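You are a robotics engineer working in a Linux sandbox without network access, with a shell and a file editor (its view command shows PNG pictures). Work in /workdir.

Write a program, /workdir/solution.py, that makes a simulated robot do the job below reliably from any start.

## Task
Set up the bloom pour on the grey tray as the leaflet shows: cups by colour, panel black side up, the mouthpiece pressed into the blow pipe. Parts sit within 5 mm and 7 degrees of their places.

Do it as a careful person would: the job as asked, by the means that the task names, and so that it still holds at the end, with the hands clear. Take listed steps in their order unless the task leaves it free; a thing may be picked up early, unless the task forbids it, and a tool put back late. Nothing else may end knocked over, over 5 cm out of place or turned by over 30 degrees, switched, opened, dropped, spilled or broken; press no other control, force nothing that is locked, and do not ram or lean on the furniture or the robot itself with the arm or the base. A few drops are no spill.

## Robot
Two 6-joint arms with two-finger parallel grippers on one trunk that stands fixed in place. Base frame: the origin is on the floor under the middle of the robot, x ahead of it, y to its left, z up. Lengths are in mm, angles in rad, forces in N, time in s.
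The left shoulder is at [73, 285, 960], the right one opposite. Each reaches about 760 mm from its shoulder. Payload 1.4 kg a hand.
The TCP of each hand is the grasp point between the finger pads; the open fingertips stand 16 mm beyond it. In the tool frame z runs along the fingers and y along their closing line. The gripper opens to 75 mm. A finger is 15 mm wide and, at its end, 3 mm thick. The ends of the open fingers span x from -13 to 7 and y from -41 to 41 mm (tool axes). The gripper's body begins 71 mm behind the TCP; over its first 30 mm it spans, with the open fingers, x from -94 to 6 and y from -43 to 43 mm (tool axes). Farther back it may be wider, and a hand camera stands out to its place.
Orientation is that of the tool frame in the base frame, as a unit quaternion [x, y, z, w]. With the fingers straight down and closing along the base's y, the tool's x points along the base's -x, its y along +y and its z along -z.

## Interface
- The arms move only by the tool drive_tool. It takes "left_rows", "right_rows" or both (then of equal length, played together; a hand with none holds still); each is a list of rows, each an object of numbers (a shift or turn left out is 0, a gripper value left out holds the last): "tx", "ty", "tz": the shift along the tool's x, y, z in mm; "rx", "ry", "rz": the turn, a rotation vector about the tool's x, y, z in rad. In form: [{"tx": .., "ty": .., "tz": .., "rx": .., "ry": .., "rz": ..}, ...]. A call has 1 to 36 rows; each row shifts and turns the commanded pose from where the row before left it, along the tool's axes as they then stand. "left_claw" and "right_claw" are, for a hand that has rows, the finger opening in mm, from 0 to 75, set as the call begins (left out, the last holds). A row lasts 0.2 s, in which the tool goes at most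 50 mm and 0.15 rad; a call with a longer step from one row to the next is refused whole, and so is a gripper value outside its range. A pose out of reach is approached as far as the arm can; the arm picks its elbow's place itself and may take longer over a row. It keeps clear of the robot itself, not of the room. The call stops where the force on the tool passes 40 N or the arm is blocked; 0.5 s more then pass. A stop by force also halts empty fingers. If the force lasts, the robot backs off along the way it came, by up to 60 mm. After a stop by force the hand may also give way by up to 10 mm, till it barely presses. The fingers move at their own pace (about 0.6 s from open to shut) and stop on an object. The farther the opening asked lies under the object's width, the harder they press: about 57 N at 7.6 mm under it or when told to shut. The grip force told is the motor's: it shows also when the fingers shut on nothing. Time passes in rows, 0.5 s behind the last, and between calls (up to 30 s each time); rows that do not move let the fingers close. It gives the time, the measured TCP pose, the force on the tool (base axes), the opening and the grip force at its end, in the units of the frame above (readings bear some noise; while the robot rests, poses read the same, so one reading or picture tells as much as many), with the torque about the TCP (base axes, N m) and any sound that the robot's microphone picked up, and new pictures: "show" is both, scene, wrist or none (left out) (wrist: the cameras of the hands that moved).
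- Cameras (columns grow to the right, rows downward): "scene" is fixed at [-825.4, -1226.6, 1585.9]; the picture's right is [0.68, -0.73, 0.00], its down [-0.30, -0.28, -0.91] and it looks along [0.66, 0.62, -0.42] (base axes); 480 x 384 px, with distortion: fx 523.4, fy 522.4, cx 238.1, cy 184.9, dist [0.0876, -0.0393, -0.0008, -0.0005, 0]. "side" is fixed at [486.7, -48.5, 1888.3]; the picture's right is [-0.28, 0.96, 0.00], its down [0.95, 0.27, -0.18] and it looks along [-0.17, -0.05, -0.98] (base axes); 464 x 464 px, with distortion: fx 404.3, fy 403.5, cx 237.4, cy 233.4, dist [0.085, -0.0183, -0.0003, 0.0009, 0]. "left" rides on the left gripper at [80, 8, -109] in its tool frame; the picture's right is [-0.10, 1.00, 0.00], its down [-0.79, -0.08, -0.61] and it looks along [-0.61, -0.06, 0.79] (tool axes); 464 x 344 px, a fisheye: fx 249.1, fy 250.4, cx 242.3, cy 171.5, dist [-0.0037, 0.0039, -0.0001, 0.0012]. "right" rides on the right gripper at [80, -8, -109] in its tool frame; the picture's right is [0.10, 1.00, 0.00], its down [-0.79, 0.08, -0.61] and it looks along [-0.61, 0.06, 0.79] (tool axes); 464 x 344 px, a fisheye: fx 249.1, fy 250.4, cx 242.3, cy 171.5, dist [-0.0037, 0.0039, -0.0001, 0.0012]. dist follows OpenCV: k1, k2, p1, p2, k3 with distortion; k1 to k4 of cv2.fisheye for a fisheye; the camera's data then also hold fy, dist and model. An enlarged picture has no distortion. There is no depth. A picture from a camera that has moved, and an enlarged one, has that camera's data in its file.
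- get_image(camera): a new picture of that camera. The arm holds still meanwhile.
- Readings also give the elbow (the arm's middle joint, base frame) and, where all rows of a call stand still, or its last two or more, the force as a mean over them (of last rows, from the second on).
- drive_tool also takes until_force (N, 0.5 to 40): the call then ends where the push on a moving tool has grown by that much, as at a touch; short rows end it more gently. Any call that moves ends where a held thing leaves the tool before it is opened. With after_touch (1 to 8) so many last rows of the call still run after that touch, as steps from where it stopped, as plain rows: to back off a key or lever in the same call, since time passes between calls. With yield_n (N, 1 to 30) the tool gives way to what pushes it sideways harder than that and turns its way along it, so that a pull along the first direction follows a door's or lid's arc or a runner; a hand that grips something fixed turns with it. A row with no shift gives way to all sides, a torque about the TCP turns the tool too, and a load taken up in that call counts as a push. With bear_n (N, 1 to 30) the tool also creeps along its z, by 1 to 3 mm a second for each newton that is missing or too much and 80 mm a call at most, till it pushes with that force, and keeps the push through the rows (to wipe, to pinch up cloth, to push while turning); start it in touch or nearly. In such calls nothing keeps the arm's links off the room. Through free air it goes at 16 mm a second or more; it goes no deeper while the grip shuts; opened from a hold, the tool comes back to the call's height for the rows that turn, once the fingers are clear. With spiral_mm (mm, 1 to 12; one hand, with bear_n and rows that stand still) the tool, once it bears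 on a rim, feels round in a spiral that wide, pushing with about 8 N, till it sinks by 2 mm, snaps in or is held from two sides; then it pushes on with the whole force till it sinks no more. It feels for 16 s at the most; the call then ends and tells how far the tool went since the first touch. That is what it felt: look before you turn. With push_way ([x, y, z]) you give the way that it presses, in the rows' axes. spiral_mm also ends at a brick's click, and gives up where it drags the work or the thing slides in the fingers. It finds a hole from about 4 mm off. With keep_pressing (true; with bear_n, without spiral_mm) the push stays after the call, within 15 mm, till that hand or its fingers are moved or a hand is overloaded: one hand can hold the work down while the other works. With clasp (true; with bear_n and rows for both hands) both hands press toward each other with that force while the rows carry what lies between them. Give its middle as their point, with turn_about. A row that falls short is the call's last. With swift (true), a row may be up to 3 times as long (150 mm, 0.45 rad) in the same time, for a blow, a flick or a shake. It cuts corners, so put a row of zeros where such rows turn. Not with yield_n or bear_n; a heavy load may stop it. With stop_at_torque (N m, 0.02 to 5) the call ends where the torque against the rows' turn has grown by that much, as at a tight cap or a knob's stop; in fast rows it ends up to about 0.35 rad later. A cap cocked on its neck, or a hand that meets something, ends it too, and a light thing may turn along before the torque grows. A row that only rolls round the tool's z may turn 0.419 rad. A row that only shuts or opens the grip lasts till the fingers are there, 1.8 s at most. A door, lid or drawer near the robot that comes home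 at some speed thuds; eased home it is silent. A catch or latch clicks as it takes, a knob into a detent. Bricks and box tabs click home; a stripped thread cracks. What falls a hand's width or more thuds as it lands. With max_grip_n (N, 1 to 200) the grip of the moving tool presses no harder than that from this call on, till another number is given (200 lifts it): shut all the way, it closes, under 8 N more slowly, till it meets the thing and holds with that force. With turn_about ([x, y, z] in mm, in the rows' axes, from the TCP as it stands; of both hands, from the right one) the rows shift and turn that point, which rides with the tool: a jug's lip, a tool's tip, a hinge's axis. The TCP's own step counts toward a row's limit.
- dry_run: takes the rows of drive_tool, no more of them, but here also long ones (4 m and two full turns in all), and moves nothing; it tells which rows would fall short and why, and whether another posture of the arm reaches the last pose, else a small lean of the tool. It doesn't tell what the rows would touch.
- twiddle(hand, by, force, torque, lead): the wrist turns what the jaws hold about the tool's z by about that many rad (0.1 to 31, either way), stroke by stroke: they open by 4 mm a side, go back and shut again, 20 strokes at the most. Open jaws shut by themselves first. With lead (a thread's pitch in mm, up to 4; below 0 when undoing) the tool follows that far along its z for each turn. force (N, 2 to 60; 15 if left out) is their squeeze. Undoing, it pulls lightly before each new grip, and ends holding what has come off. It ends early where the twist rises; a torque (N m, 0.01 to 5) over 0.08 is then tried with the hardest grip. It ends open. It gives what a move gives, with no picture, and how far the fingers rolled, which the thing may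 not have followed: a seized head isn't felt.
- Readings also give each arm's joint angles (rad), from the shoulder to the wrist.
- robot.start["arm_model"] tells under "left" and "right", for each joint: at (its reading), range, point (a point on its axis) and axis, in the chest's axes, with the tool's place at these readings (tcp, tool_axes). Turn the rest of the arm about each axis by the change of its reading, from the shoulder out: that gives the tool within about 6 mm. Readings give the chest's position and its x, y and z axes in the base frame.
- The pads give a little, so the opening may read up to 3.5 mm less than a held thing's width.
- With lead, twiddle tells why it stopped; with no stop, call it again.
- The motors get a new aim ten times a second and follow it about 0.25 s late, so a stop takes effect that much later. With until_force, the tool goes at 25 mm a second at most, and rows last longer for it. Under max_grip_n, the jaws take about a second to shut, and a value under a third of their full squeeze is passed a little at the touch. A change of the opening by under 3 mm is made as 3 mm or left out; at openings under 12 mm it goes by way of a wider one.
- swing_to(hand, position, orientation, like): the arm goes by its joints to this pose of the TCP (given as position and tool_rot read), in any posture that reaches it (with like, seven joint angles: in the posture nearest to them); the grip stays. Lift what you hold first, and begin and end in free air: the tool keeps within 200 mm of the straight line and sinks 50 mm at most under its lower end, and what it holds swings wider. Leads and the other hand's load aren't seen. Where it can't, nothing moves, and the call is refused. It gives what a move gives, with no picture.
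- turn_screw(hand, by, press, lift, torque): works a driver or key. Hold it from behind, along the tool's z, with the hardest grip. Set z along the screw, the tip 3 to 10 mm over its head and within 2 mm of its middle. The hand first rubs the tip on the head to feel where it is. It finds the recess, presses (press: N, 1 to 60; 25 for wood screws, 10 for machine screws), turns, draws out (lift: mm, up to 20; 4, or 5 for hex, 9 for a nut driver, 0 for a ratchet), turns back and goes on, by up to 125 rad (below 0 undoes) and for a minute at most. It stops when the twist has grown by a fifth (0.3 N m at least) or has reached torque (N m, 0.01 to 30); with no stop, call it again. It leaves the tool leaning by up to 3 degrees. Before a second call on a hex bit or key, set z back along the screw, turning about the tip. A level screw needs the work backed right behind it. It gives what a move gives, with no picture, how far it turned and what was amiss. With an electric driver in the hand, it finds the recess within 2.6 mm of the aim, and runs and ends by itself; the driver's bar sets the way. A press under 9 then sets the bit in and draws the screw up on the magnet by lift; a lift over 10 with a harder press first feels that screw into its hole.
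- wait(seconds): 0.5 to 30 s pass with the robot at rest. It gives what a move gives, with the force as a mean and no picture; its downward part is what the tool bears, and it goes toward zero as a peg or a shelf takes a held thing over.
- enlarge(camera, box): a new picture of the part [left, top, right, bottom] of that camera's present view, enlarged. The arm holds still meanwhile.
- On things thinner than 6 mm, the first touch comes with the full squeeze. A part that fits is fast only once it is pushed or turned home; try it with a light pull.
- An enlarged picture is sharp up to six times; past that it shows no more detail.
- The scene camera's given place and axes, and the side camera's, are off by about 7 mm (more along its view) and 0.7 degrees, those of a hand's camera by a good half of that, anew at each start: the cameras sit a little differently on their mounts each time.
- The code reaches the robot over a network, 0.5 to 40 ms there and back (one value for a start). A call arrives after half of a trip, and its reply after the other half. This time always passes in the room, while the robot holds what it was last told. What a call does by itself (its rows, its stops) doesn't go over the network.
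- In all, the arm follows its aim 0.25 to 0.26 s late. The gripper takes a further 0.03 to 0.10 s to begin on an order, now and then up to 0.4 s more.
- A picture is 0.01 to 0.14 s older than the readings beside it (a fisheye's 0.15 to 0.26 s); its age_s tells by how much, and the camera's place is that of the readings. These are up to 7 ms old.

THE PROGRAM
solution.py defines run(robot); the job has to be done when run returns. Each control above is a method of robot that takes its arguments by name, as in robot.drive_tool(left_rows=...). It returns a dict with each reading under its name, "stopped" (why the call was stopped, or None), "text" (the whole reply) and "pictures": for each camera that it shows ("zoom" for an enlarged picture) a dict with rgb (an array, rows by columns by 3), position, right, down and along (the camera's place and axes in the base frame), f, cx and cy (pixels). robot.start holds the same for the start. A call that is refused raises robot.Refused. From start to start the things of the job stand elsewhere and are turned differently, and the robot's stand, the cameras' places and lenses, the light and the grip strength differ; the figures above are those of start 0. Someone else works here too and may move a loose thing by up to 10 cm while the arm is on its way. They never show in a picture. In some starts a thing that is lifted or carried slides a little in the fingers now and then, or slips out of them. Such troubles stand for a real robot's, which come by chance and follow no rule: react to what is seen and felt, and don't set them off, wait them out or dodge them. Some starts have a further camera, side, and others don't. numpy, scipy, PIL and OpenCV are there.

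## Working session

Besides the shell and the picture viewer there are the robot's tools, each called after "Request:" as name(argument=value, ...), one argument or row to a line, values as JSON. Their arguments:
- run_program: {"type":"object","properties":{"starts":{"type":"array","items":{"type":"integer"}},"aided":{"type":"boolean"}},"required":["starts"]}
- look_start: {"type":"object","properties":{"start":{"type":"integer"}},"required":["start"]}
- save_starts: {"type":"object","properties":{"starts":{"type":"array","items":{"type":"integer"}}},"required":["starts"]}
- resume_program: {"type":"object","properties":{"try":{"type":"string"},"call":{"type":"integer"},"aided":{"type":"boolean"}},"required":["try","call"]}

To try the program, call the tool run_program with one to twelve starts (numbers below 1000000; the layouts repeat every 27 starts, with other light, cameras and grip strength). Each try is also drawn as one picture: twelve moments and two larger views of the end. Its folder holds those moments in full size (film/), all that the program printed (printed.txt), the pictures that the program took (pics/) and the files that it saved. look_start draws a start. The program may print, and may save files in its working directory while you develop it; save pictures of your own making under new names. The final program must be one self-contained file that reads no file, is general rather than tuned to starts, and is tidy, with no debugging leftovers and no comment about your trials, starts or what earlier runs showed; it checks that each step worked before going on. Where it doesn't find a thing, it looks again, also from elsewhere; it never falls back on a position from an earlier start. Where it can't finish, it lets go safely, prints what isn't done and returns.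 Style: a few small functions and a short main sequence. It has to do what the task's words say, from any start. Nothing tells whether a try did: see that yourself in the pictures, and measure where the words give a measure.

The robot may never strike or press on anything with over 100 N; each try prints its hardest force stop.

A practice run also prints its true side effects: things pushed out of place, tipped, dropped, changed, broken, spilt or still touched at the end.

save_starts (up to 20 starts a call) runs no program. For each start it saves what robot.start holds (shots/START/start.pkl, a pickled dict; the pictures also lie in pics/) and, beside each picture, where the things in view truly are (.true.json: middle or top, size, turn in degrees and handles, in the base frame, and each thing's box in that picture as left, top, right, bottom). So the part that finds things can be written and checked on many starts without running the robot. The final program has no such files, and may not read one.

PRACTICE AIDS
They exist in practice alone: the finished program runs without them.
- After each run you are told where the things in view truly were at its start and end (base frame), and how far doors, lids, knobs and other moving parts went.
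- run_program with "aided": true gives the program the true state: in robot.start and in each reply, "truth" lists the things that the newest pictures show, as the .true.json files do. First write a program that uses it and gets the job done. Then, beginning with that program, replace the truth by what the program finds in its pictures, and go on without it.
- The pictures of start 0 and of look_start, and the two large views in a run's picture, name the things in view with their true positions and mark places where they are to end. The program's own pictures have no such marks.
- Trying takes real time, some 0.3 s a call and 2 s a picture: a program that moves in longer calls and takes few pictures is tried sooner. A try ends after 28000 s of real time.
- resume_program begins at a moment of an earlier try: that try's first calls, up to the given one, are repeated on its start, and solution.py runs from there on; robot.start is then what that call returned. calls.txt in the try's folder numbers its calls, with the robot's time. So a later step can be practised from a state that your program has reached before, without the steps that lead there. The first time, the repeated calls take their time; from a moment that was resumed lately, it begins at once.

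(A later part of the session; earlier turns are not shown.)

```bash
cd /workdir; cat src/g_plan.py
```

```text
# ---------------------------------------------------------------- choosing hands and grasps

HOVER = 16.0
EASY, SECOND_LEG, LEEWAY_COST, BLIND_COST = 22.0, 6.0, 3.0, 1.5


@dataclass
class Stances:
    """For each grasp of a kind, relative to the resting thing: where the fingers shut or open, and where they pass."""
    costs: np.ndarray
    tools: np.ndarray
    entries: np.ndarray


def stances(bench, hand, thing, rest, lyings, height, letting_go):
    """For each grasp the best posture at a thing that rests in one of the `lyings`; the cost is infinite where room lacks."""
    kind, gap = thing.kind, thing.kind.release if letting_go else thing.kind.opening
    variants = [(lying @ tools, lying @ entries, cost + more) for lying, more in lyings
                for tools, entries, cost in kind.postures(kind.tools, over_tray(rest[:3, 3]), letting_go)]
    tools, entries, extra = (np.array(column) for column in zip(*variants))
    obstacles, slack = bench.obstacles(hand, thing), np.full(tools.shape[:2], AMPLE)
    passing = [rest @ entries @ shift(-share * kind.back * Z) for share in (1, 0.5, 0)]
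    passing.append(rest @ entries @ moved_by(step_between(entries, tools) / 2))
    for poses in [rest @ tools, raised(rest @ tools, height), raised(rest @ tools, height / 2), *passing]:
        left = slack >= TIGHT
        slack[left] = np.minimum(slack[left], bench.slack(hand, poses[left], gap, obstacles))
    costs = np.where(slack >= TIGHT, 60 / (np.abs(slack) + 2), np.inf) + extra[:, None]
    angles = hand.angles_for(raised(rest @ tools, height))
    costs += 0.5 * np.abs(angles[..., 5]) + 40 * overreach(angles) + BLIND_COST * ~hand.sees(inverse(kind.tools)[:, :3, 3])
    best = costs.argmin(0), np.arange(len(kind.tools))
    return Stances(costs[best], tools[best], entries[best])


def taking(bench, thing, rest):
    return {hand: stances(bench, hand, thing, rest, [(np.eye(4), 0)], thing.kind.lift, False) for hand in bench.hands}


def leaving(bench, thing, place):
    kind = thing.kind
    spins = turn(2, np.arange(kind.spins) * 2 * np.pi / kind.spins)
    lyings = [(spin, 0) for spin in spins] + [(play @ spin, LEEWAY_COST) for play in place.leeway for spin in spins]
    return {hand: stances(bench, hand, thing, place.pose, lyings, place.depth + HOVER, True) for hand in bench.hands}


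class Leg:
    """One hand takes a thing from a resting pose and brings it to a place, by the best grasp not ruled out."""

    def __init__(self, thing, rest, place, starts, ends):
        self.thing, self.rest, self.place, self.starts, self.ends = thing, rest, place, starts, ends
        self.costs = np.array([starts[hand].costs + ends[hand].costs + thing.kind.costs for hand in starts]) + thing.shunned
        self.costs += apart(rest, place.pose) / 40 if thing.kind is POT else 0
        self.select()

    def select(self):
        side, grasp = self.choice = np.unravel_index(self.costs.argmin(), self.costs.shape)
        self.cost, self.hand, self.grasp = self.costs.min(), list(self.starts)[side], self.thing.kind.tools[grasp]
        start, end = self.starts[self.hand], self.ends[self.hand]
        self.take, self.come, self.leave, self.go = (poses[grasp] for poses in (start.tools, start.entries, end.tools, end.entries))

    def undone(self):
        """The leg that puts the thing back where it was taken."""
        leg = copy.copy(self)
        leg.place, leg.leave, leg.go = Place(self.rest, self.thing.kind.lift - HOVER, 1.0), self.take, self.come
        return leg

    def has_route(self, bench):
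        """Tells whether the thing can be carried so; if not, the next best grasp is selected."""
        kind = self.thing.kind
        lifted, above = raised(self.rest @ self.take, kind.lift), raised(self.place.pose @ self.leave, self.place.depth + HOVER)
        if bench.route(self.hand, lifted, above, kind.width, self.thing, inverse(self.grasp)):
            return True
        self.costs[self.choice] = np.inf
        self.select()
        return False


def total(legs):
    return sum(leg.cost + SECOND_LEG for leg in legs) - SECOND_LEG


def slot_of(cup):
    slants = [shift(25 * Z) @ turn(0, tilt) @ turn(2, twist) @ shift(-25 * Z) for tilt in (-0.04, 0.04) for twist in (-0.06, 0.06)]
    return Place(shift(3 * Z) @ turn(2, np.pi / 2), 47, 0.8, cup, leeway=slants, limits=(12, 12))


def stops(bench, thing, place):
    """Places where the thing may be put down on its way, to be taken anew."""
    if thing.kind is STICK:
        taken = np.array([place.pose] + [stick.pose for stick in bench.all(STICK)])[:, :3, 3]
        slots = [Place(home, 30, 0.4) for home in bench.homes[STICK]] + [slot_of(cup) for cup in bench.all(CUP)]
        return [slot for slot in slots if np.linalg.norm(taken - slot.pose[:3, 3], axis=1).min() > 15]
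    if thing.kind is PANEL:
        spots = ((0, 0, 0), (25, 0, 0), (0, 20, 0), (-10, 20, 0))
        return [Place(place.pose @ shift(spot) @ turn(2, yaw)) for spot in spots for yaw in (-0.3, 0.0, 0.3)]
    spots = grid_offsets(140, 375, 25)
    spots[:, 2] = FLOOR * over_tray(spots)
    room = np.min([solid.distance(spots + 6 * Z) for solid in bench.solids(thing) + bench.fixtures], 0)
    spots = bench.random.permutation(spots[room > np.abs(thing.kind.corners[:, :2]).max() + 8])
    return [] if thing.kind.holder else [Place(shift(spot) @ turn(2, bench.random.uniform(0, np.pi))) for spot in spots[:24]]


def choose(bench, pairs):
    """The easiest way, as one or two legs, to bring one of the things to its place; empty if there is none."""
    starts = {thing: taking(bench, thing, thing.pose) for thing in dict(pairs)}
    ends = {pair: leaving(bench, *pair) for pair in pairs}
    ways = [[Leg(thing, thing.pose, place, starts[thing], ends[thing, place])] for thing, place in pairs]
    detours = ([Leg(thing, thing.pose, stop, starts[thing], leaving(bench, thing, stop)),
                Leg(thing, stop.pose, place, taking(bench, thing, stop.pose), ends[thing, place])]
               for thing, place in pairs for stop in stops(bench, thing, place))
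    for _ in range(30):
        if min(map(total, ways)) > EASY:
            ways.extend(detours)
        way = min(ways, key=total)
        if np.isinf(total(way)):
            break
        if all(leg.has_route(bench) for leg in way):
            return way
    return []
```

```bash
cd /workdir; cat src/h_work.py
```

```text
# ---------------------------------------------------------------- taking and putting down

def misfit(thing, place):
    """How far (mm) the thing's middle is from its place, and by how much (degrees) it is turned or leans."""
    pose = inverse(place.pose) @ thing.pose
    middle = thing.kind.corners[:, 2].max() / 2 * Z
    turned = (heading(pose) + np.pi / 2) % np.pi - np.pi / 2 if thing.kind.spins == 2 else 0
    return np.linalg.norm(carry(pose, [middle]) - middle), np.degrees(np.hypot(turned, lean(pose)))


def sits(thing, place):
    pressed = not place.snaps or thing.place is not None and thing.place.snaps
    return thing.paint == place.paint and pressed and bool(np.all(np.less(misfit(thing, place), place.limits)))


def approach(bench, leg):
    """Goes to the thing and measures it and its loose neighbours; where one has been moved, finds it and gives up the leg."""
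    hand, thing, planned = leg.hand, leg.thing, leg.thing.pose
    loose = [other for other in bench.things if other is not thing and not other.place and not other.kind.holder]
    near = [other for other in loose if apart(other.pose, planned) < 230]
    bench.park(bench.other(hand))
    hand.grip(thing.kind.opening)
    for more_looks in (2, 0):
        bench.travel(hand, planned @ leg.come @ shift(-thing.kind.back * Z))
        views = look(bench, hand, outline_points(thing))
        gone = gone_things(bench, hand, views[0], near, more_looks) if refit(bench, views, thing).good else [thing]
        for each in gone:
            relocate(bench, each)
        if gone or apart(planned, thing.pose) > 8 or abs(step_between(planned, thing.pose)[5]) > 0.2:
            raise Trouble(f"things have been moved near the {thing}")
        if way_length(views[0].pose, hand.camera) < 5:
            return


def pinch(hand, kind, grasp):
    hand.creep(grasp, 1.5)
    if apart(hand.pose, grasp) < 5.5:
        hand.grip(0, kind.force)


def wedge(hand, kind, grasp):
    """A thin pot cracks under a few newtons, so the fingers are set above it and slid down its taper until they bear."""
    for tighter in (0, 1, 2):
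        hand.creep(raised(grasp, ABOVE_TAPER), 1.5)
        hand.grip(kind.width - tighter)
        for height in (10, 7, 4, 1, -2):
            went, squeeze = hand.creep(raised(grasp, height), 1.5), hand.mean_squeeze()
            if not went or squeeze > kind.force:
                break
        if squeeze > 0.8 * kind.force:
            return
        hand.grip(kind.opening)


def let_go(bench, hand, watcher, opening, way_out):
    """Opens the fingers, takes them straight back by way of a pose, and measures where the thing has come to rest."""
    thing = hand.held
    hand.grip(opening)
    hand.held = None
    hand.creep(way_out)
    hand.creep(way_out @ shift(-0.5 * thing.kind.back * Z))
    with contextlib.suppress(NoWay):
        hand.move(way_out @ shift(-thing.kind.back * Z), pace=12)
    if not refit(bench, look(bench, watcher, outline_points(thing)), thing).good:
        relocate(bench, thing)


def pick(bench, leg):
    hand, thing, kind = leg.hand, leg.thing, leg.thing.kind
    hand.creep(thing.pose @ leg.come @ shift((5 - kind.back) * Z))
    hand.creep(thing.pose @ leg.come, 2)
    if apart(hand.pose, thing.pose @ leg.come) < 6 and not refit(bench, [glance(bench, hand, outline_points(thing))], thing).refuted:
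        (wedge if kind is POT else pinch)(hand, kind, thing.pose @ leg.take)
    taken = hand.pose
    along_pads = step_between(taken, thing.pose @ leg.take) * (1, 0, 1, 0, 1, 0)
    hand.held, hand.hold, thing.steady = thing, moved_by(along_pads) @ inverse(leg.grasp), False
    if hand.grips():
        hand.creep(raised(taken, kind.lift))
    if hand.grips() and apart(hand.pose, raised(taken, kind.lift)) < 9:
        return
    if hand.grips():
        hand.creep(taken)
    let_go(bench, hand, hand, kind.opening, raised(thing.pose @ leg.come, max(0, (hand.pose - taken)[2, 3])))
    raise Trouble(f"the {thing} was not lifted")


def watcher_for(bench, hand):
    """The hand whose camera shows the held thing: the panel lies edge-on to that of its own hand."""
    if hand.held.kind is not PANEL:
        return hand
    bench.follow_loads()
    go_to_see(bench, bench.other(hand), outline_points(hand.held), 300, (), hand.held)
    return bench.other(hand)


def set_down(bench, hand, watcher, place, goal):
    """Lowers the held thing into its place, measuring both on the way; `goal` gives the tool's pose for a height."""
    def lower(height, tolerance=3.0, on_the_way=3.0):
        return hand.grips() and hand.creep(goal(height), tolerance, hand.hold[:3, 3], on_the_way)

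    for height, tolerance in ((5, 1.5), (2, place.tolerance)):
        if hand.grips():
            bench.follow_loads()
            mouth = carry(place.pose, 14 * spokes(8) + place.depth * Z)
            views = look(bench, watcher, np.vstack([outline_points(hand.held), mouth]))
            if place.base:
                refit(bench, views, place.base)
            measure_hold(bench, views, hand)
        lower(place.depth + height, tolerance)
    if lower(max(0, place.depth - 6), 2 * place.tolerance, 1.5 * place.tolerance):
        if place.snaps and lower(5) and hand.press_home():
            return True
        if not place.snaps and (lower(-1, 2 * place.tolerance) or apart(hand.pose, goal(0)) < 8):
            return True
    lower(place.depth + HOVER)
    return False


def put(bench, leg):
    hand, thing, place = leg.hand, leg.thing, leg.place
    posture = leg.leave @ inverse(leg.grasp)

    def goal(height):
        return raised(place.pose @ posture @ inverse(hand.hold), height)

    bench.travel(hand, goal(place.depth + HOVER))
    watcher = watcher_for(bench, hand)
    is_down = any(set_down(bench, hand, watcher, place, goal) for _ in range(3))
    if hand.grips() and not is_down:
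        raise Trouble(f"the {thing} does not go into its place")
    thing.put(place.pose @ turn(2, heading(posture)))
    thing.place = place if is_down else None
    let_go(bench, hand, watcher, thing.kind.release, hand.pose @ inverse(leg.leave) @ leg.go)


def deliver(bench, leg):
    """Puts the held thing in its place, or else back where it was; if it slips out on the way, it is looked for."""
    hand, thing = leg.hand, leg.thing
    for each in (leg, leg.undone()) * 2:
        try:
            put(bench, each)
            return
        except Trouble as trouble:
            print(trouble)
        if not hand.held:
            return
        if not hand.grips():
            bench.follow_loads()
            hand.grip(thing.kind.opening)
            hand.held = thing.place = None
            relocate(bench, thing, leg.rest, leg.place.pose)
            return
    raise Lost(f"the {thing} cannot be put down")


def bring(bench, leg):
    """Carries out a leg and tells whether that worked; a grasp that did not is shunned from then on."""
    try:
        approach(bench, leg)
        if not sits(leg.thing, leg.place):
            pick(bench, leg)
            deliver(bench, leg)
    except Trouble as trouble:
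        print(trouble)
    for hand in (bench.other(leg.hand), leg.hand):
        bench.park(hand)
    arrived = misfit(leg.thing, leg.place)[0] < 10
    leg.thing.shunned[leg.choice] += 0 if arrived else 6
    return arrived


def empty(bench, kind, places):
    return [place for place in places if not any(sits(thing, place) for thing in bench.all(kind))]


def next_way(bench, kind, places):
    """The legs for the next thing of a kind: one that has missed its place on the tray, or else the easiest.

    Sticks go to the hardest place first and pots to the innermost, since each one hems in its neighbours.
    """
    free = [thing for thing in bench.all(kind) if not any(sits(thing, place) for place in places)]
    pairs = [(thing, place) for thing in free for place in empty(bench, kind, places) if thing.paint == place.paint]
    astray = [pair for pair in pairs if misfit(*pair)[0] < 30]
    if kind is STICK and not astray:
        ways = [choose(bench, [(thing, place) for thing in free]) for place in empty(bench, kind, places)]
        return max(filter(None, ways), key=total, default=[])
    if kind is POT:
        pairs = [pair for pair in pairs if pair[1] is pairs[0][1]]
    return choose(bench, astray or [pair for pair in pairs if over_tray(pair[0].pose[:3, 3])] or pairs)


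def fill(bench, kind, places):
    """Brings the things of one kind to their places; after a stop on the way, the second leg is planned anew.

    A bottle that is too hemmed in for a grasp round its body is fetched out by its cap.
    """
    for _ in range(3 * len(places) + 4):
        if not empty(bench, kind, places):
            return
        way = next_way(bench, kind, places)
        if not way and kind is BOTTLE:
            bench.all(BOTTLE)[0].grasp_as(BOTTLE_BY_CAP)
        if way and bring(bench, way[0]) and len(way) > 1:
            if way[0].thing.kind is BOTTLE_BY_CAP:
                way[0].thing.grasp_as(BOTTLE)
            for leg in choose(bench, [(way[1].thing, way[1].place)])[:1]:
                bring(bench, leg)
    if empty(bench, kind, places):
        raise Trouble(f"not every {kind.name} sits in its place")
```

```bash
cd /workdir; cat an16.py; echo ------; cat an25.py; echo -----; cat src/e_bench.py
```

```text
from st21 import *
import time
from an14 import benches
def info(b,leg):
    h,t=leg.hand,leg.thing; obs=b.obstacles(h,t)
    def sl(rest,tool,entry,height):
        mid=entry@moved_by(step_between(entry,tool)/2)
        return b.slack(h,np.array([rest@tool,raised(rest@tool,height),rest@mid]+[rest@entry@shift(-s*45*Z) for s in (0,.5,1)]),75,obs).round()
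    ang=lambda T: round(np.degrees(np.arcsin(-T[2,2])))
    T=leg.rest@leg.take; L=leg.place.pose@leg.leave
    return f"{h.side} g{leg.choice[1]} cost {leg.cost:.0f} take tip {ang(leg.take)}/{ang(leg.come)} d{np.degrees(np.arctan2(T[1,2],T[0,2])):.0f} {sl(leg.rest,leg.take,leg.come,35)} -> {(leg.place.pose[:2,3]-PANEL_PLACE[:2]).round()} yaw {heading(leg.place.pose):.1f} tip {ang(leg.leave)}/{ang(leg.go)} d{np.degrees(np.arctan2(L[1,2],L[0,2])):.0f} {sl(leg.place.pose,leg.leave,leg.go,16)}"
if __name__=='__main__':
  for name,b in benches():
    kind,places=leaflet_steps(b)[3]; t0=time.time()
    way=next_way(b,kind,places); print(name,f'{time.time()-t0:.0f}s')
    for leg in way: print('  ',info(b,leg))
------
from st21 import *
from an14 import benches
from an16 import info
def why(b,h,t,P):
    q=h.angles_for(P[None]); c,r=h.balls(q,75); r=r+np.clip(r-8,0,3)
    named=[(str(x),s) for x in b.things if x is not t for s in x.solids]+[('holder',s) for s in b.holders]+[('fix',s) for s in b.fixtures]+[('room',s) for s in b.room]+[('robot',s) for s in b.robot_parts(h)]
    D=[((s.distance(c[0])-r).min(),n,carry(inverse(P),c[0][(s.distance(c[0])-r).argmin()][None])[0].round()) for n,s in named]
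    D+=[(70*joint_room(q)[0],'joint',(np.minimum(q-JOINT_LOW,JOINT_HIGH-q)[0].argmin())),(h.guard_room(q,75)[0],'guard','')]
    d=min(D,key=lambda x:x[0]); return f'{d[0]:.0f}{d[1]}{d[2]}' if d[0]<7 else '-'
for name,b in benches():
    if name=='21': continue
    kind,places=leaflet_steps(b)[3]
    for leg in next_way(b,kind,places):
        print(name,info(b,leg)[:60])
        for rest,tool,entry in ((leg.rest,leg.take,leg.come),(leg.place.pose,leg.leave,leg.go)):
            print('    ',[why(b,leg.hand,leg.thing,rest@P) for P in (tool,entry,entry@shift(-22*Z))])
-----
# ---------------------------------------------------------------- the parts and the ways to grasp them

ALL_ROUND = np.radians(np.arange(0, 360, 15))
ABOVE_TAPER = 20.0


def grasps_from_above(heights, least, most, yaws=ALL_ROUND, beyond=0):
    """Grasps as (tool in the thing's frame, cost); the fingers close on a level line, so far `beyond` the TCP."""
    return [(shift(height * Z) @ pointing(yaw, np.radians(pitch)) @ shift(-beyond * Z), abs(pitch) / 10 + rank / 2)
            for rank, height in enumerate(heights) for pitch in range(least, most + 1, 10) for yaw in yaws]


def grasps_at_rim():
    """The panel by its faces, near either end, with the rim well short of the palm."""
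    grasps, rim = [], spokes(120) * (75, 110, 1)
    for end, angle, skew, roll in itertools.product((90, 270), range(-30, 51, 10), range(-40, 31, 10), (-90, 90)):
        point = (62, 96, 0) * turn(2, np.radians(end + angle))[:3, 0]
        inward = np.arctan2(-point[1], -point[0]) + np.radians(skew)
        tool = shift(point + 3 * Z) @ pointing(inward, np.pi / 2) @ turn(2, np.radians(roll))
        x, _, z = carry(inverse(tool), rim).T
        if z[(x < 7) & (x > finger_back(z))].min() > -28 and z[(x < 8) & (x > -94)].min() > -42:
            grasps.append((tool, (abs(angle) + abs(skew)) / 20))
    return grasps


def straight_postures(tools, *_):
    """Postures as (tools where the fingers shut or open, tools where they come and go, cost)."""
    return [(tools, tools, 0)]


def wedged_postures(tools, *_):
    """The hand stops above the narrow end of a pot."""
    return [(tools, raised(tools, ABOVE_TAPER), 0)]


def leaning_postures(tools, _, letting_go):
    """The hand may lean aside as it takes a thing by its top, which then tips into line with the pads."""
    for roll in (0,) if letting_go else (0, -0.21, 0.21):
        leant = tools @ shift(12 * Z) @ turn(0, roll) @ shift(-12 * Z)
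        yield leant, leant, 20 * abs(roll)


def tipped_postures(tools, on_tray, letting_go):
    """The hand comes in steeply, and its lower finger tips the panel over the far edge of what it lies on.

    Let go on a steep slope, the panel slides on, so it is then let go short of its place.
    """
    ahead = turn(2, np.arctan2(tools[:, 1, 2], tools[:, 0, 2]))
    hinge = ahead @ shift((80 if on_tray else 42) * X)
    slopes = [(8, 4), (12, 10), (15, 4), (15, 11), (18, 4), (18, 10), (21, 4), (21, 11)]
    for tip, steeper in slopes if on_tray else slopes + [(18, 18), (21, 18), (21, 25)]:
        slides = on_tray and tip > 15
        short = 20 if slides and letting_go else 0
        level = ahead @ shift(-short * X) @ inverse(ahead) @ tools
        rim = shift(level[:, :3, 3]) @ ahead @ shift(-20 * X)
        entries = rim @ shift(-10 * Z) @ turn(1, np.radians(tip + steeper)) @ shift(37.5 * Z) @ inverse(rim) @ level
        yield hinge @ turn(1, np.radians(tip)) @ inverse(hinge) @ level, entries, (tip + steeper / 2) / 4 + 10 * slides + short


@dataclass(eq=False)
class Kind:
    """`lift` frees it from its holder, `back` frees the fingers from it, `spins` counts its equal turns."""
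    name: str
    count: int
    shape: Shape
    grasps: list
    width: float
    opening: float
    release: float
    force: float
    lift: float
    back: float
    spins: int
    holder: Shape = None
    postures: object = straight_postures

    def __post_init__(self):
        self.tools, self.costs = (np.array(column) for column in zip(*self.grasps))
        self.corners = np.vstack([solid.corners for solid in self.shape.solids])
        self.skin = np.vstack([self.shape.outline(eye)[::6, POINT] for eye in 900 * (np.eye(3) + 0.1)])
        self.level = -min(solid.low[2] for solid in self.holder.solids) if self.holder else 0
        stands_in_holder = self.holder and not self.level
        self.wobble = 2.5 if stands_in_holder else 0.3
        self.sought = Shape().add(self.shape).add(self.holder) if stands_in_holder else self.shape


def round_holder(radius, top):
    return Shape().body(lathe((radius, 0), (radius, top)), ANY)


CUP = Kind("cup", 5, cup_shape(), grasps_from_above([44, 52], -20, 50), 50, 68, 62, 20, 35, 45, 2)
BOTTLE = Kind("bottle", 1, bottle_shape(), grasps_from_above([42], -20, 50), 28, 56, 46, 15, 35, 60, 8)
POT = Kind("pot", 3, pot_shape(), grasps_from_above([46], -10, 40, beyond=10), 64, 75, 75, 1.25, 35, 20, 8, None, wedged_postures)
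PANEL = Kind("panel", 1, panel_shape(), grasps_at_rim(), 6, 75, 75, 200, 35, 45, 2,
             Shape().body(box((-50, -45, -55), (50, 45, 0))), tipped_postures)
STICK = Kind("stick", 5, stick_shape(), grasps_from_above([100, 88, 110, 119], 0, 70, (0, np.pi)), 2, 22, 16, 200, 45, 70, 2,
             stick_holder_shape())
PIPE = Kind("pipe", 1, pipe_shape(), grasps_from_above([137], 0, 60), 23, 44, 38, 15, 52, 45, 8, round_holder(15, 36))
MOUTHPIECE = Kind("mouthpiece", 1, mouthpiece_shape(), grasps_from_above([62], 0, 60), 11.6, 32, 26, 200, 47, 55, 8,
                  round_holder(13.7, 31))
KINDS = (POT, CUP, BOTTLE, PANEL, PIPE, STICK, MOUTHPIECE)
BOTTLE_BY_CAP = replace(BOTTLE, grasps=grasps_from_above([69.5], 0, 40, np.radians(np.arange(0, 360, 5)), 12),
                        width=16, opening=26, release=26, postures=leaning_postures)


def wall_points(heights, radii):
    return np.vstack([np.interp(z, heights, radii) * spokes(28) + z * Z for z in range(0, heights[-1] + 1, 6)])


# The kinds that stand by themselves: points all over their wall, and the least room (mm) in which they are carried low.
CARRIED_LOW = {POT: (wall_points((0, 11, 60), (47, 40, 31)), 2), CUP: (wall_points((0, 48), (19, 25.5)), 8),
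               BOTTLE: (wall_points((0, 54, 84), (14, 14, 4)), 8)}


class Thing:
    def __init__(self, kind, pose):
        self.shape, self.paint, self.place, self.steady = kind.shape, None, None, True
        self.grasp_as(kind)
        self.put(pose)

    def grasp_as(self, kind):
        self.kind, self.shunned = kind, np.zeros((2, len(kind.tools)))

    def put(self, pose):
        self.pose, self.solids = pose, self.shape.at(pose)

    def __str__(self):
        return f"{self.paint} {self.kind.name}" if self.paint else self.kind.name


@dataclass(eq=False)
class Place:
    """Where a thing is to rest, on the tray or in a `base`; it goes `depth` deep into what holds it.

    `leeway` lists slightly different poses that the place also takes, which can be spent on reach;
    `limits` are the offset (mm) and turn (degrees) up to which the thing counts as sitting there.
    """
    offset: np.ndarray
    depth: float = 0.0
    tolerance: float = 1.5
    base: Thing = None
    paint: str = None
    snaps: bool = False
    leeway: tuple = ()
    limits: tuple = (3.8, 5.5)

    @property
    def pose(self):
        return self.offset if self.base is None else self.base.pose @ self.offset


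# ---------------------------------------------------------------- the bench, and free ways over it

BOARD = np.array([175.0, 415.0, 0.0])
AMPLE, TIGHT = 16.0, 1.0


def over_tray(points):
    return (np.abs(points[..., :2]) < (150, 165)).all(-1)


def surroundings():
    """The board, the side wall, the post, the leaflet with the shelf behind it, and the cloths."""
    boxes = [((-200, -900, -60), (600, 900, 0)), ((-600, 440, -60), (600, 600, 900)), ((50, -500, 0), (100, -451, 900)),
             ((210, 215, 0), (500, 440, 95)), ((265, -500, 0), (500, -200, 95))]
    leaflet = [(x, y, z) for x, z in ((212, 0), (212, 10), (420, 370), (600, 370), (600, 0)) for y in (-215, 215)]
    return [Solid(box(*corners)) for corners in boxes] + [Solid(np.array(leaflet, float))]


def way_to(node, before):
    """The chain of nodes that ends in this one, given the one before each."""
    return way_to(before[node], before) + [node] if before[node] >= 0 else [node]


class Bench:
    """What is known of the things and obstacles, and the two hands that work among them."""

    def __init__(self, hands):
        self.hands, self.things = hands, []
        self.marks, raised_parts = tray_shape()
        self.fixtures, self.room = list(raised_parts.solids), surroundings()
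        self.holders, self.homes = [], {kind: [] for kind in KINDS}
        self.unexplored = [Solid(box(-BOARD, BOARD + 140 * Z))]
        self.random = np.random.default_rng(0)

    def add(self, thing):
        self.things.append(thing)
        if thing.kind.holder:
            self.holders += thing.kind.holder.at(thing.pose)
        self.homes[thing.kind].append(thing.pose)

    def follow_loads(self):
        for hand in self.hands:
            if hand.held:
                hand.held.put(hand.pose @ hand.hold)

    def all(self, kind):
        return [thing for thing in self.things if thing.kind.name == kind.name]

    def other(self, hand):
        return next(each for each in self.hands if each is not hand)

    def solids(self, *without):
        things = [thing for thing in self.things if thing not in without]
        return [solid for thing in things for solid in thing.solids] + self.holders

    def robot_parts(self, hand):
        """The other arm and the platform that carries both."""
        other = self.other(hand)
        centres, radii = other.balls(other.angles, other.gap)
        other_arm = Solid((centres[:, None] + (radii[:, None, None] + 15) * np.vstack([np.eye(3), -np.eye(3)])).reshape(-1, 3))
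        return [other_arm, PLATFORM.at(hand.root(hand.errors) @ shift(-hand.shoulder))]

    def obstacles(self, hand, *without):
        return self.solids(*without) + self.fixtures + self.room + self.unexplored + self.robot_parts(hand)

    def slack(self, hand, poses, gap, obstacles, load=None):
        """The room (mm) that each tool pose leaves to obstacles and to the limits of the joints."""
        angles = hand.angles_for(poses)
        slack = np.minimum(AMPLE, 70 * joint_room(angles))
        reachable = slack > -3
        if not reachable.any():
            return slack
        centres, radii = hand.balls(angles[reachable], gap)
        radii = radii + np.clip(radii - 8, 0, 3)
        if load is not None:
            centres, radii = np.hstack([centres, carry(poses[reachable], load)]), np.r_[radii, np.zeros(len(load))]
        free = np.full(centres.shape[:2], AMPLE)
        low, high = centres - (radii + AMPLE)[:, None], centres + (radii + AMPLE)[:, None]
        lowest, highest = low.min(1), high.max(1)
        for solid in obstacles:
            rows = np.flatnonzero(((lowest < solid.high) & (highest > solid.low)).all(1))
            if len(rows):
                row, ball = np.nonzero(((low[rows] < solid.high) & (high[rows] > solid.low)).all(2))
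                near = rows[row], ball
                free[near] = np.minimum(free[near], solid.distance(centres[near]) - radii[ball])
        slack[reachable] = np.minimum.reduce([slack[reachable], hand.guard_room(angles[reachable], gap), free.min(1)])
        return slack

    def stations(self, hand, ends):
        """Poses that a way between two ends may pass through, none tilted otherwise than the ends."""
        poses = [raised(end, height) for end in ends for height in (30, 70, 120)]
        root, swings = hand.root(hand.errors), hand.angles_for(ends)[:, 0]
        for k in range(80):
            end, swing = ends[k % 2], self.random.uniform(swings.min() - 0.2, swings.max() + 0.2)
            far = turn(2, swing - swings[k % 2] + self.random.normal(0, 0.7)) @ end
            far[:3, 3] = (root @ turn(2, swing) @ shift((self.random.uniform(220, 560), 0, self.random.uniform(-110, 60))))[:3, 3]
            near = turn(2, self.random.normal(0, 0.25)) @ end
            near[:3, 3] = 0.9 * end[:3, 3] + 0.1 * root[:3, 3] + self.random.normal((0, 0, 20), 30)
            poses += [far, near]
        return np.array(poses)

    def route(self, *trip):
        """A way with as much room as can be found; empty if there is none."""
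        return next(filter(None, (self.route_with(room, *trip) for room in (13, 10, 7))), [])

    def route_with(self, room, hand, start, goal, gap, thing=None, hold=None):
        """The shortest way through random stations that leaves so much room (mm), except near its ends."""
        load = None if thing is None else carry(hold, thing.kind.skin)
        obstacles, ends = self.obstacles(hand, thing), np.array([start, goal])
        at_ends = self.slack(hand, ends, gap, obstacles, load)

        def free(poses):
            away = np.linalg.norm(poses[:, None, :3, 3] - ends[:, :3, 3], axis=2)
            wanted = np.minimum((at_ends + 0.1 * away).min(1) - 1, room)
            return self.slack(hand, poses, gap, obstacles, load) >= wanted

        def passable(a, b):
            poses = between(nodes[a], nodes[b], np.linspace(0, 1, int(lengths[a, b] / 14) + 2))
            return np.abs(np.diff(hand.angles_for(poses), axis=0)).max() < 0.4 and free(poses).all()

        stations = self.stations(hand, ends)
        nodes = np.vstack([ends, stations[free(stations)][:50]])
        steps = step_between(nodes[:, None], nodes[None])
        lengths = np.linalg.norm(steps[..., :3], axis=2) + 150 * np.linalg.norm(steps[..., 3:], axis=2) + 20
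        checked = set()
        while (before := dijkstra(lengths, indices=0, return_predecessors=True)[1])[1] >= 0:
            way = way_to(1, before)
            blocked = next((leg for leg in itertools.pairwise(way) if leg not in checked and not (checked.add(leg) or passable(*leg))), None)
            if blocked is None:
                return list(nodes[way[1:]])
            lengths[blocked] = lengths[blocked[::-1]] = np.inf
        return []

    def low_route(self, hand, goal):
        """Poses, and the room at each, that take the held thing over the clear ground between the others; none if it is hemmed in.

        If it slips out of the fingers at this height, it lands on its feet.
        """
        wall, least_room = CARRIED_LOW[hand.held.kind]
        ends = (np.array([hand.pose, goal]) @ hand.hold)[:, :3, 3] * (1, 1, 0)
        cells = grid_offsets(*BOARD[:2] - 25, 5)
        away = np.linalg.norm(cells[:, None] - ends, axis=2)
        near = away.sum(1) < away.sum(1).min() + 170
        cells, away = cells[near], away[near]
        poses = between(hand.pose, goal, away[:, 0] / away.sum(1))
        poses[:, :3, 3] += cells + hand.held.kind.lift * Z - (poses @ hand.hold)[:, :3, 3]
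        obstacles, load = self.obstacles(hand, hand.held), carry(hand.hold, wall)
        room = np.concatenate([self.slack(hand, part, hand.gap, obstacles, load) for part in np.array_split(poses, 12)]).clip(0.1)
        a, b = KDTree(cells).query_pairs(12, output_type="ndarray").T
        costs = csr_array((np.linalg.norm(cells[a] - cells[b], axis=1) / np.minimum(room[a], room[b]) ** 2, (a, b)), (len(cells),) * 2)
        first, last = away.argmin(0)
        way = way_to(last, dijkstra(costs, directed=False, indices=first, return_predecessors=True)[1])[1:]
        if len(way) > 2 and room[way[2:]].min() > least_room:
            return np.array([*poses[way[:-1]], goal]), room[way]
        return None

    def travel(self, hand, goal, **options):
        for _ in range(6):
            if hand.held and hand.held.kind in CARRIED_LOW and (way := self.low_route(hand, goal)):
                stopped = hand.thread(*way)
            elif way := self.route(hand, hand.pose, goal, hand.gap, hand.held, hand.hold):
                stopped = hand.move(*way, **options)
            else:
                continue
            if not stopped:
                return
            if not hand.false_alarm(stopped):
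                raise (NoWay if stopped == "out of reach" else Trouble)(f"the {hand.side} arm was stopped: {stopped}")
        raise NoWay(f"the {hand.side} arm finds no free way")

    def park(self, hand):
        if apart(hand.pose, hand.rest) > 25:
            self.travel(hand, hand.rest, rests=0)
```

```bash
cd /workdir; cat src/b_shapes.py; cat src/i_main.py
```

```text
# ---------------------------------------------------------------- shapes of the tray, the parts and the hand

POINT, ALONG, OUTWARD, TONE = (slice(k, k + 3) for k in (0, 3, 6, 9))

# A tone weighs the step in red, green and blue from the outside of an edge to its inside.
LIGHT, DARK, ANY = np.full(3, 1 / 3), np.full(3, -1 / 3), np.zeros(3)
TEAL, GREY, BLACK = (-1.0, 0.2, 0.2), (-0.6, 0.0, 0.8), (-0.8, -0.2, 0.3)
PAINTS = {"yellow": (0.4, 0.4, -0.8), "pink": (0.65, -0.95, 0.0), "purple": (0.0, -0.95, 0.65),
          "white": LIGHT, "black": DARK}


def edge_rows(points, along, outward, tone):
    return np.concatenate([np.broadcast_to(part, np.shape(points)) for part in (points, along, outward, tone)], -1)


def placed(edges, pose):
    turned = [edges[:, part] @ np.swapaxes(pose[..., :3, :3], -1, -2) for part in (ALONG, OUTWARD)]
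    return edge_rows(carry(pose, edges[:, POINT]), *turned, edges[:, TONE])


def spokes(count):
    angles = np.arange(count) * 2 * np.pi / count
    return np.stack([np.cos(angles), np.sin(angles), 0 * angles], 1)


def box(low, high):
    return np.array(list(itertools.product(*zip(low, high))), float)


def lathe(*profile):
    """The corners of a turned body; the profile lists (radius, height)."""
    count = 24 if max(radius for radius, _ in profile) < 16 else 48
    return np.vstack([radius * spokes(count) + height * Z for radius, height in profile])


class Solid:
    """A convex body, given by its corners and the planes of its faces."""

    def __init__(self, corners, planes=None):
        self.corners = corners
        self.planes = np.unique(ConvexHull(corners).equations.round(4), axis=0) if planes is None else planes
        self.low, self.high = corners.min(0), corners.max(0)
        self.ball = np.r_[self.low + self.high, np.linalg.norm(self.high - self.low)] / 2

    def at(self, pose):
        return Solid(carry(pose, self.corners), self.planes @ inverse(pose))

    def distance(self, points):
        return (points @ self.planes[:, :3].T + self.planes[:, 3]).max(-1)


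class Shape:
    """Convex solids, and the edges that a camera sees of them, each with its expected tone."""

    def __init__(self):
        self.solids, self.parts = [], []

    def outline(self, eye):
        return np.vstack([np.zeros((0, 12))] + [part(eye) for part in self.parts])

    def at(self, pose):
        return [solid.at(pose) for solid in self.solids]

    def add(self, shape, pose=np.eye(4)):
        self.solids.extend(shape.at(pose))
        self.parts.append(lambda eye: placed(shape.outline(inverse(pose)[:3] @ np.r_[eye, 1]), pose))
        return self

    def body(self, corners, tone=None):
        """A solid, and with a tone also its silhouette."""
        self.solids.append(Solid(corners))
        if tone is None:
            return self
        hull, edges, faces = ConvexHull(corners), [], []
        for (one, k), other in np.ndenumerate(hull.neighbors):
            normals = hull.equations[[one, other], :3]
            if one < other and normals[0] @ normals[1] < 0.99999:
                start, end = corners[np.delete(hull.simplices[one], k)]
                count = int(np.linalg.norm(end - start) / 3) + 1
                points = start + (np.arange(count)[:, None] + 0.5) / count * (end - start)
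                edges.append(edge_rows(points, unit(end - start), unit(normals.sum(0)), tone))
                faces += [hull.equations[[one, other]]] * count
        edges, faces = np.vstack(edges), np.array(faces)
        self.parts.append(lambda eye: edges[(faces @ np.r_[eye, 1]).prod(1) < 0])
        return self

    def line(self, start, end, outward, tone, step=2.5):
        start, end = np.array(start, float), np.array(end, float)
        count = int(np.linalg.norm(end - start) / step) + 2
        edges = edge_rows(start + np.linspace(0.08, 0.92, count)[:, None] * (end - start), unit(end - start), outward, tone)
        self.parts.append(lambda eye: edges)
        return self

    def circle(self, radius, z, tone, hole=False, keep=None):
        """`keep(eye, points, spokes)` picks the arcs that show from the eye."""
        out = spokes(int(np.clip(2.2 * radius, 24, 64)))
        points = radius * out + z * Z
        edges = edge_rows(points, np.cross(Z, out), -out if hole else out, tone)
        self.parts.append(lambda eye: edges if keep is None else edges[keep(eye, points, out)])
        return self

    def band(self, radius, z, tone):
        """The upper edge of a coloured band round a wall."""
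        out = spokes(48)
        edges = edge_rows(radius * out + z * Z, np.cross(Z, out), Z, tone)
        self.parts.append(lambda eye: edges[(unit(eye - edges[:, POINT]) * out).sum(1) > 0.25])
        return self

    def face(self, shape, z):
        """Edges on a level face, which tell nothing when it is seen edge-on."""
        self.parts.append(lambda eye: shape.outline(eye)[:None if unit(eye - z * Z)[2] > 0.15 else 0])
        return self


def near_side(eye, points, out):
    return ((eye - points) * out).sum(1) > 0


def far_side(eye, points, out):
    return ~near_side(eye, points, out)


def seen_through(radius, z):
    def keep(eye, points, _):
        crossing = points + (eye - points) * ((z - points[:, 2:]) / (eye[2] - points[:, 2:]))
        return np.linalg.norm(crossing[:, :2], axis=1) < radius
    return keep


def ring(outer, bore, top, tone):
    shape = Shape().circle(outer, top, tone, keep=far_side).circle(outer, FLOOR, tone, keep=near_side)
    shape.circle(bore, top, tone, True, seen_through(bore, FLOOR))
    return shape.circle(bore, FLOOR, tone, True, seen_through(bore, top))


FLOOR, RIM = 5.0, 12.0
RINGS = {paint: (112.0, 63.0 * k, FLOOR) for k, paint in enumerate(PAINTS, -2)}
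BOTTLE_RING, SOCKET, PANEL_PLACE = (35.0, 128.0, FLOOR), (35.0, -132.0, FLOOR), (-50.0, 0.0, FLOOR + 60)
DISCS = [(6.0, 0.0, FLOOR), (-82.0, -54.0, FLOOR), (-82.0, 54.0, FLOOR)]


def tray_shape():
    """The marks on the tray, and as a second shape its raised parts, which the hand keeps off."""
    marks, raised_parts = Shape(), Shape()
    holders = [(at, 27.8, 22.1, 20.0, PAINTS[paint]) for paint, at in RINGS.items()]
    for (x, y, _), outer, bore, top, tone in holders + [(BOTTLE_RING, 20.8, 15.0, 21.5, TEAL)]:
        marks.add(ring(outer, bore, top, tone), shift((x, y, 0)))
        raised_parts.add(Shape().body(lathe((outer, 0), (outer, top))), shift((x, y, 0)))
    socket = Shape().body(lathe((15, 0), (15, 39.7))).circle(15, 39.7, LIGHT, keep=far_side)
    socket.circle(7.6, 37.5, LIGHT, True)
    for shape in (marks, raised_parts):
        shape.add(socket, shift(SOCKET))
    for at in DISCS:
        marks.add(Shape().circle(30.4, 9.4, LIGHT), shift(at))
        raised_parts.add(Shape().body(lathe((35, 0), (31, 9.4))), shift(at))
    for out in (1, -1):
        x, y = 150.4 * out, 165.4 * out
        marks.line((x, -y, RIM), (x, y, RIM), out * X, GREY, 12).line((-x, y, RIM), (x, y, RIM), out * Y, GREY, 12)
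        raised_parts.body(box((x, -y, 0), (x - 8 * out, y, RIM))).body(box((-x, y, 0), (x, y - 8 * out, RIM)))
    return marks, raised_parts


def cup_shape(paint=None, slot=False):
    """A lidded cup; its slot runs along y."""
    shape = Shape().body(lathe((19.0, 0.4), (24.5, 46)), ANY).body(lathe((25.3, 46), (25.3, 50)))
    shape.circle(25.3, 50, LIGHT if paint is None else ANY, keep=far_side)
    top = Shape().circle(25.3, 50, LIGHT, keep=near_side) if paint is None else Shape()
    if paint not in (None, "white"):
        top.circle(18.9, 50, PAINTS[paint])
        shape.band(23.3, 36, PAINTS[paint])
    return shape.face(top.add(slot_shape()) if slot else top, 50)


def slot_shape():
    shape = Shape()
    for sign in (-1, 1):
        shape.line((2.9 * sign, -12, 50), (2.9 * sign, 12, 50), sign * X, ANY, 1.2)
        shape.line((-2.9, 12 * sign, 50), (2.9, 12 * sign, 50), sign * Y, ANY)
    return shape


def bottle_shape():
    shape = Shape().body(lathe((14, 0), (14, 52), (8, 59.5)), ANY)
    return shape.body(lathe((8, 59.5), (8, 72), (3, 84)), ANY)


def pot_shape():
    shape = Shape().body(lathe((47.2, 0.5), (47.2, 2)), LIGHT).body(lathe((42.3, 2), (42.3, 7), (39.6, 11)))
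    shape.body(lathe((39.6, 11), (34.2, 45.6)), DARK).body(lathe((34.2, 45.6), (32.3, 53.5)), LIGHT)
    return shape.body(lathe((29.5, 53.5), (27.8, 60.3))).circle(28, 60, LIGHT, keep=far_side)


def panel_shape():
    return Shape().body(np.vstack([spokes(120) * (74.5, 109.5, 1) + z * Z for z in (1, 5)]), BLACK)


def stick_shape():
    """A flat stick, wide along x."""
    end = 9 * spokes(16)[:9, [0, 2, 1]]
    rim = np.vstack([9 * Z - end, 121 * Z + end])
    return Shape().body(np.vstack([rim - Y, rim + Y]), ANY)


def stick_holder_shape():
    shape = Shape().body(box((-19, -13, 0), (19, 13, 30)), ANY)
    for out in (1, -1):
        x, y = 19 * out, 13 * out
        shape.line((x, -y, 30), (x, y, 30), out * X, ANY).line((-x, y, 30), (x, y, 30), out * Y, ANY)
    return shape


def pipe_shape():
    shape = Shape().body(lathe((5.5, 0), (10.2, 130)), ANY).body(lathe((11.5, 130), (11.5, 146)), ANY)
    return shape.circle(11.5, 146, LIGHT).circle(6.4, 143.5, LIGHT, True)


def mouthpiece_shape():
    return Shape().body(lathe((5.8, 0), (5.8, 86)), ANY).circle(5.8, 86, LIGHT).circle(4.2, 86, LIGHT, True)


FINGER_HEIGHTS, FINGER_THICKNESS = (-60, -50, -11, 16), (24, 23.7, 7.4, 2.6)
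CAMERA_BALLS = [(x, 0, -118, 12) for x in (0, 20, 40, 60)] + [(88, y, -118, 17) for y in (-8, 8)]


def finger_back(z):
    return -7 - 0.673 * (16 - z)


def gripper_shape(gap):
    """The gripper as its own camera sees it, in the tool's frame."""
    shape = Shape().body(box((-94, -45, -101), (8, 45, -55)))
    for sign in (-1, 1):
        def point(x, depth, z):
            return x, sign * (gap / 2 + 0.3 + depth), z
        for part in (slice(0, 3), slice(2, 4)):
            levels = zip(FINGER_HEIGHTS[part], FINGER_THICKNESS[part])
            shape.body(np.array([point(x, depth, z) for z, thick in levels for x in (7, finger_back(z)) for depth in (0, thick)]))
        shape.line(point(7, 2.6, 16), point(7, 7.4, -11), sign * Y, DARK).line(point(7, 7.4, -11), point(7, 23.7, -50), sign * Y, DARK)
        shape.line(point(-7, 0, 16), point(finger_back(-40), 0, -40), -X, DARK)
        shape.line(point(7, 0, 16), point(7, 2, 16), Z, DARK, 1.0)
    return shape


def gripper_balls(gap):
    """Balls (x, y, z, radius) that fill the gripper, its camera and its motor, in the tool's frame."""
    balls = []
    for z in (14.7, 10, 5, 0, -5, -11, -18, -26, -35, -44, -52):
        radius = np.interp(z, FINGER_HEIGHTS, FINGER_THICKNESS) / 2
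        count = int((7 - finger_back(z)) / max(6, 1.6 * radius)) + 1
        balls += [(x, sign * (gap / 2 + radius), z, radius)
                  for x in np.linspace(7 - radius, finger_back(z) + radius, count) for sign in (-1, 1)]
    bases = [(-86, -60), (-74, -58), (-63, -54), (-53, -47)] + [(x, -61) for x in range(-61, 0, 15)]
    balls += [(x, sign * (gap / 2 + depth), z, 8) for x, z in bases for depth in (8, 17) for sign in (-1, 1)]
    balls += [(x, y, z, 13) for x in (-83, -63, -44, -24, -4) for y in (-32, -11, 11, 32) for z in (-70, -88)]
    balls += [(-44, 0, z, 30) for z in (-110, -130, -150, -170)]
    return np.array(balls + CAMERA_BALLS)


def arm_balls(root, angles, gap):
    """Centres and radii of balls that fill the forearm, the wrist link and the gripper."""
    forearm = np.array([(-60, 0, z, 34) for z in range(45, 246, 40)])
    wrist = np.array([(0, 0, 37, 30), (0, 0, 74, 32), (-48, 0, 74, 36), (-66, 0, 74, 36)])
    groups = [forearm, wrist, gripper_balls(gap)]
    centres = [carry(root @ link, group[:, :3]) for link, group in zip(link_frames(angles), groups)]
    return np.concatenate(centres, -2), np.vstack(groups)[:, 3]


# ---------------------------------------------------------------- the job

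def leaflet_steps(bench):
    """Each kind of part with its places, in the order of the leaflet."""
    pipe, = bench.all(PIPE)
    return [(CUP, [Place(shift(at), 15, paint=paint) for paint, at in RINGS.items()]),
            (BOTTLE, [Place(shift(BOTTLE_RING), 16.5, 0.7)]),
            (POT, [Place(shift(at), 10) for at in DISCS]),
            (PANEL, [Place(shift(PANEL_PLACE), 0, 0.75, leeway=turn(2, np.radians([-2.5, 2.5])))]),
            (STICK, [slot_of(cup) for cup in bench.all(CUP)]),
            (PIPE, [Place(shift(SOCKET), 40, 0.8)]),
            (MOUTHPIECE, [Place(shift(128 * Z), 18, 0.6, pipe, snaps=True, limits=(9, 9))])]


def inspect(bench):
    """Looks over the tray from both sides, and finds anew what is not where it was put."""
    views = []
    for hand in bench.hands:
        views += [look_over(bench, hand, (x, 50 * hand.sign), 90, views) for x in (-50, 80)]
        bench.park(hand)
    refit(bench, views, *bench.all(PANEL))
    for thing in [thing for thing in bench.things if is_gone(bench, views, thing)]:
        relocate(bench, thing)


def not_done(bench):
    """The kinds of parts that do not yet fill their places."""
    if bench.unexplored and not bench.all(PIPE):
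        return KINDS
    return [kind for kind, places in leaflet_steps(bench) if empty(bench, kind, places)]


def give_up(bench):
    """Sets down what a hand still holds, as far as that goes, and takes both hands away."""
    for hand in bench.hands:
        with contextlib.suppress(Trouble, Lost, hand.robot.Refused):
            if hand.held:
                hand.move(raised(hand.pose, -outline_points(hand.held)[:, 2].min()), pace=4)
                hand.held = None
                hand.grip(75)
            bench.park(hand)


def run(robot):
    bench = Bench([Hand(robot, side) for side in ("left", "right")])
    try:
        for hand in reversed(bench.hands):
            hand.move(hand.rest, rests=0)
        survey(bench)
        for _ in range(3):
            for kind, places in leaflet_steps(bench):
                fill(bench, kind, places)
            inspect(bench)
            if not not_done(bench):
                print("The bloom pour is set up.")
                return
    except (Trouble, Lost, robot.Refused) as trouble:
        print("Giving up:", trouble)
        give_up(bench)
    print("Not done:", ", ".join(kind.name for kind in not_done(bench)))
```

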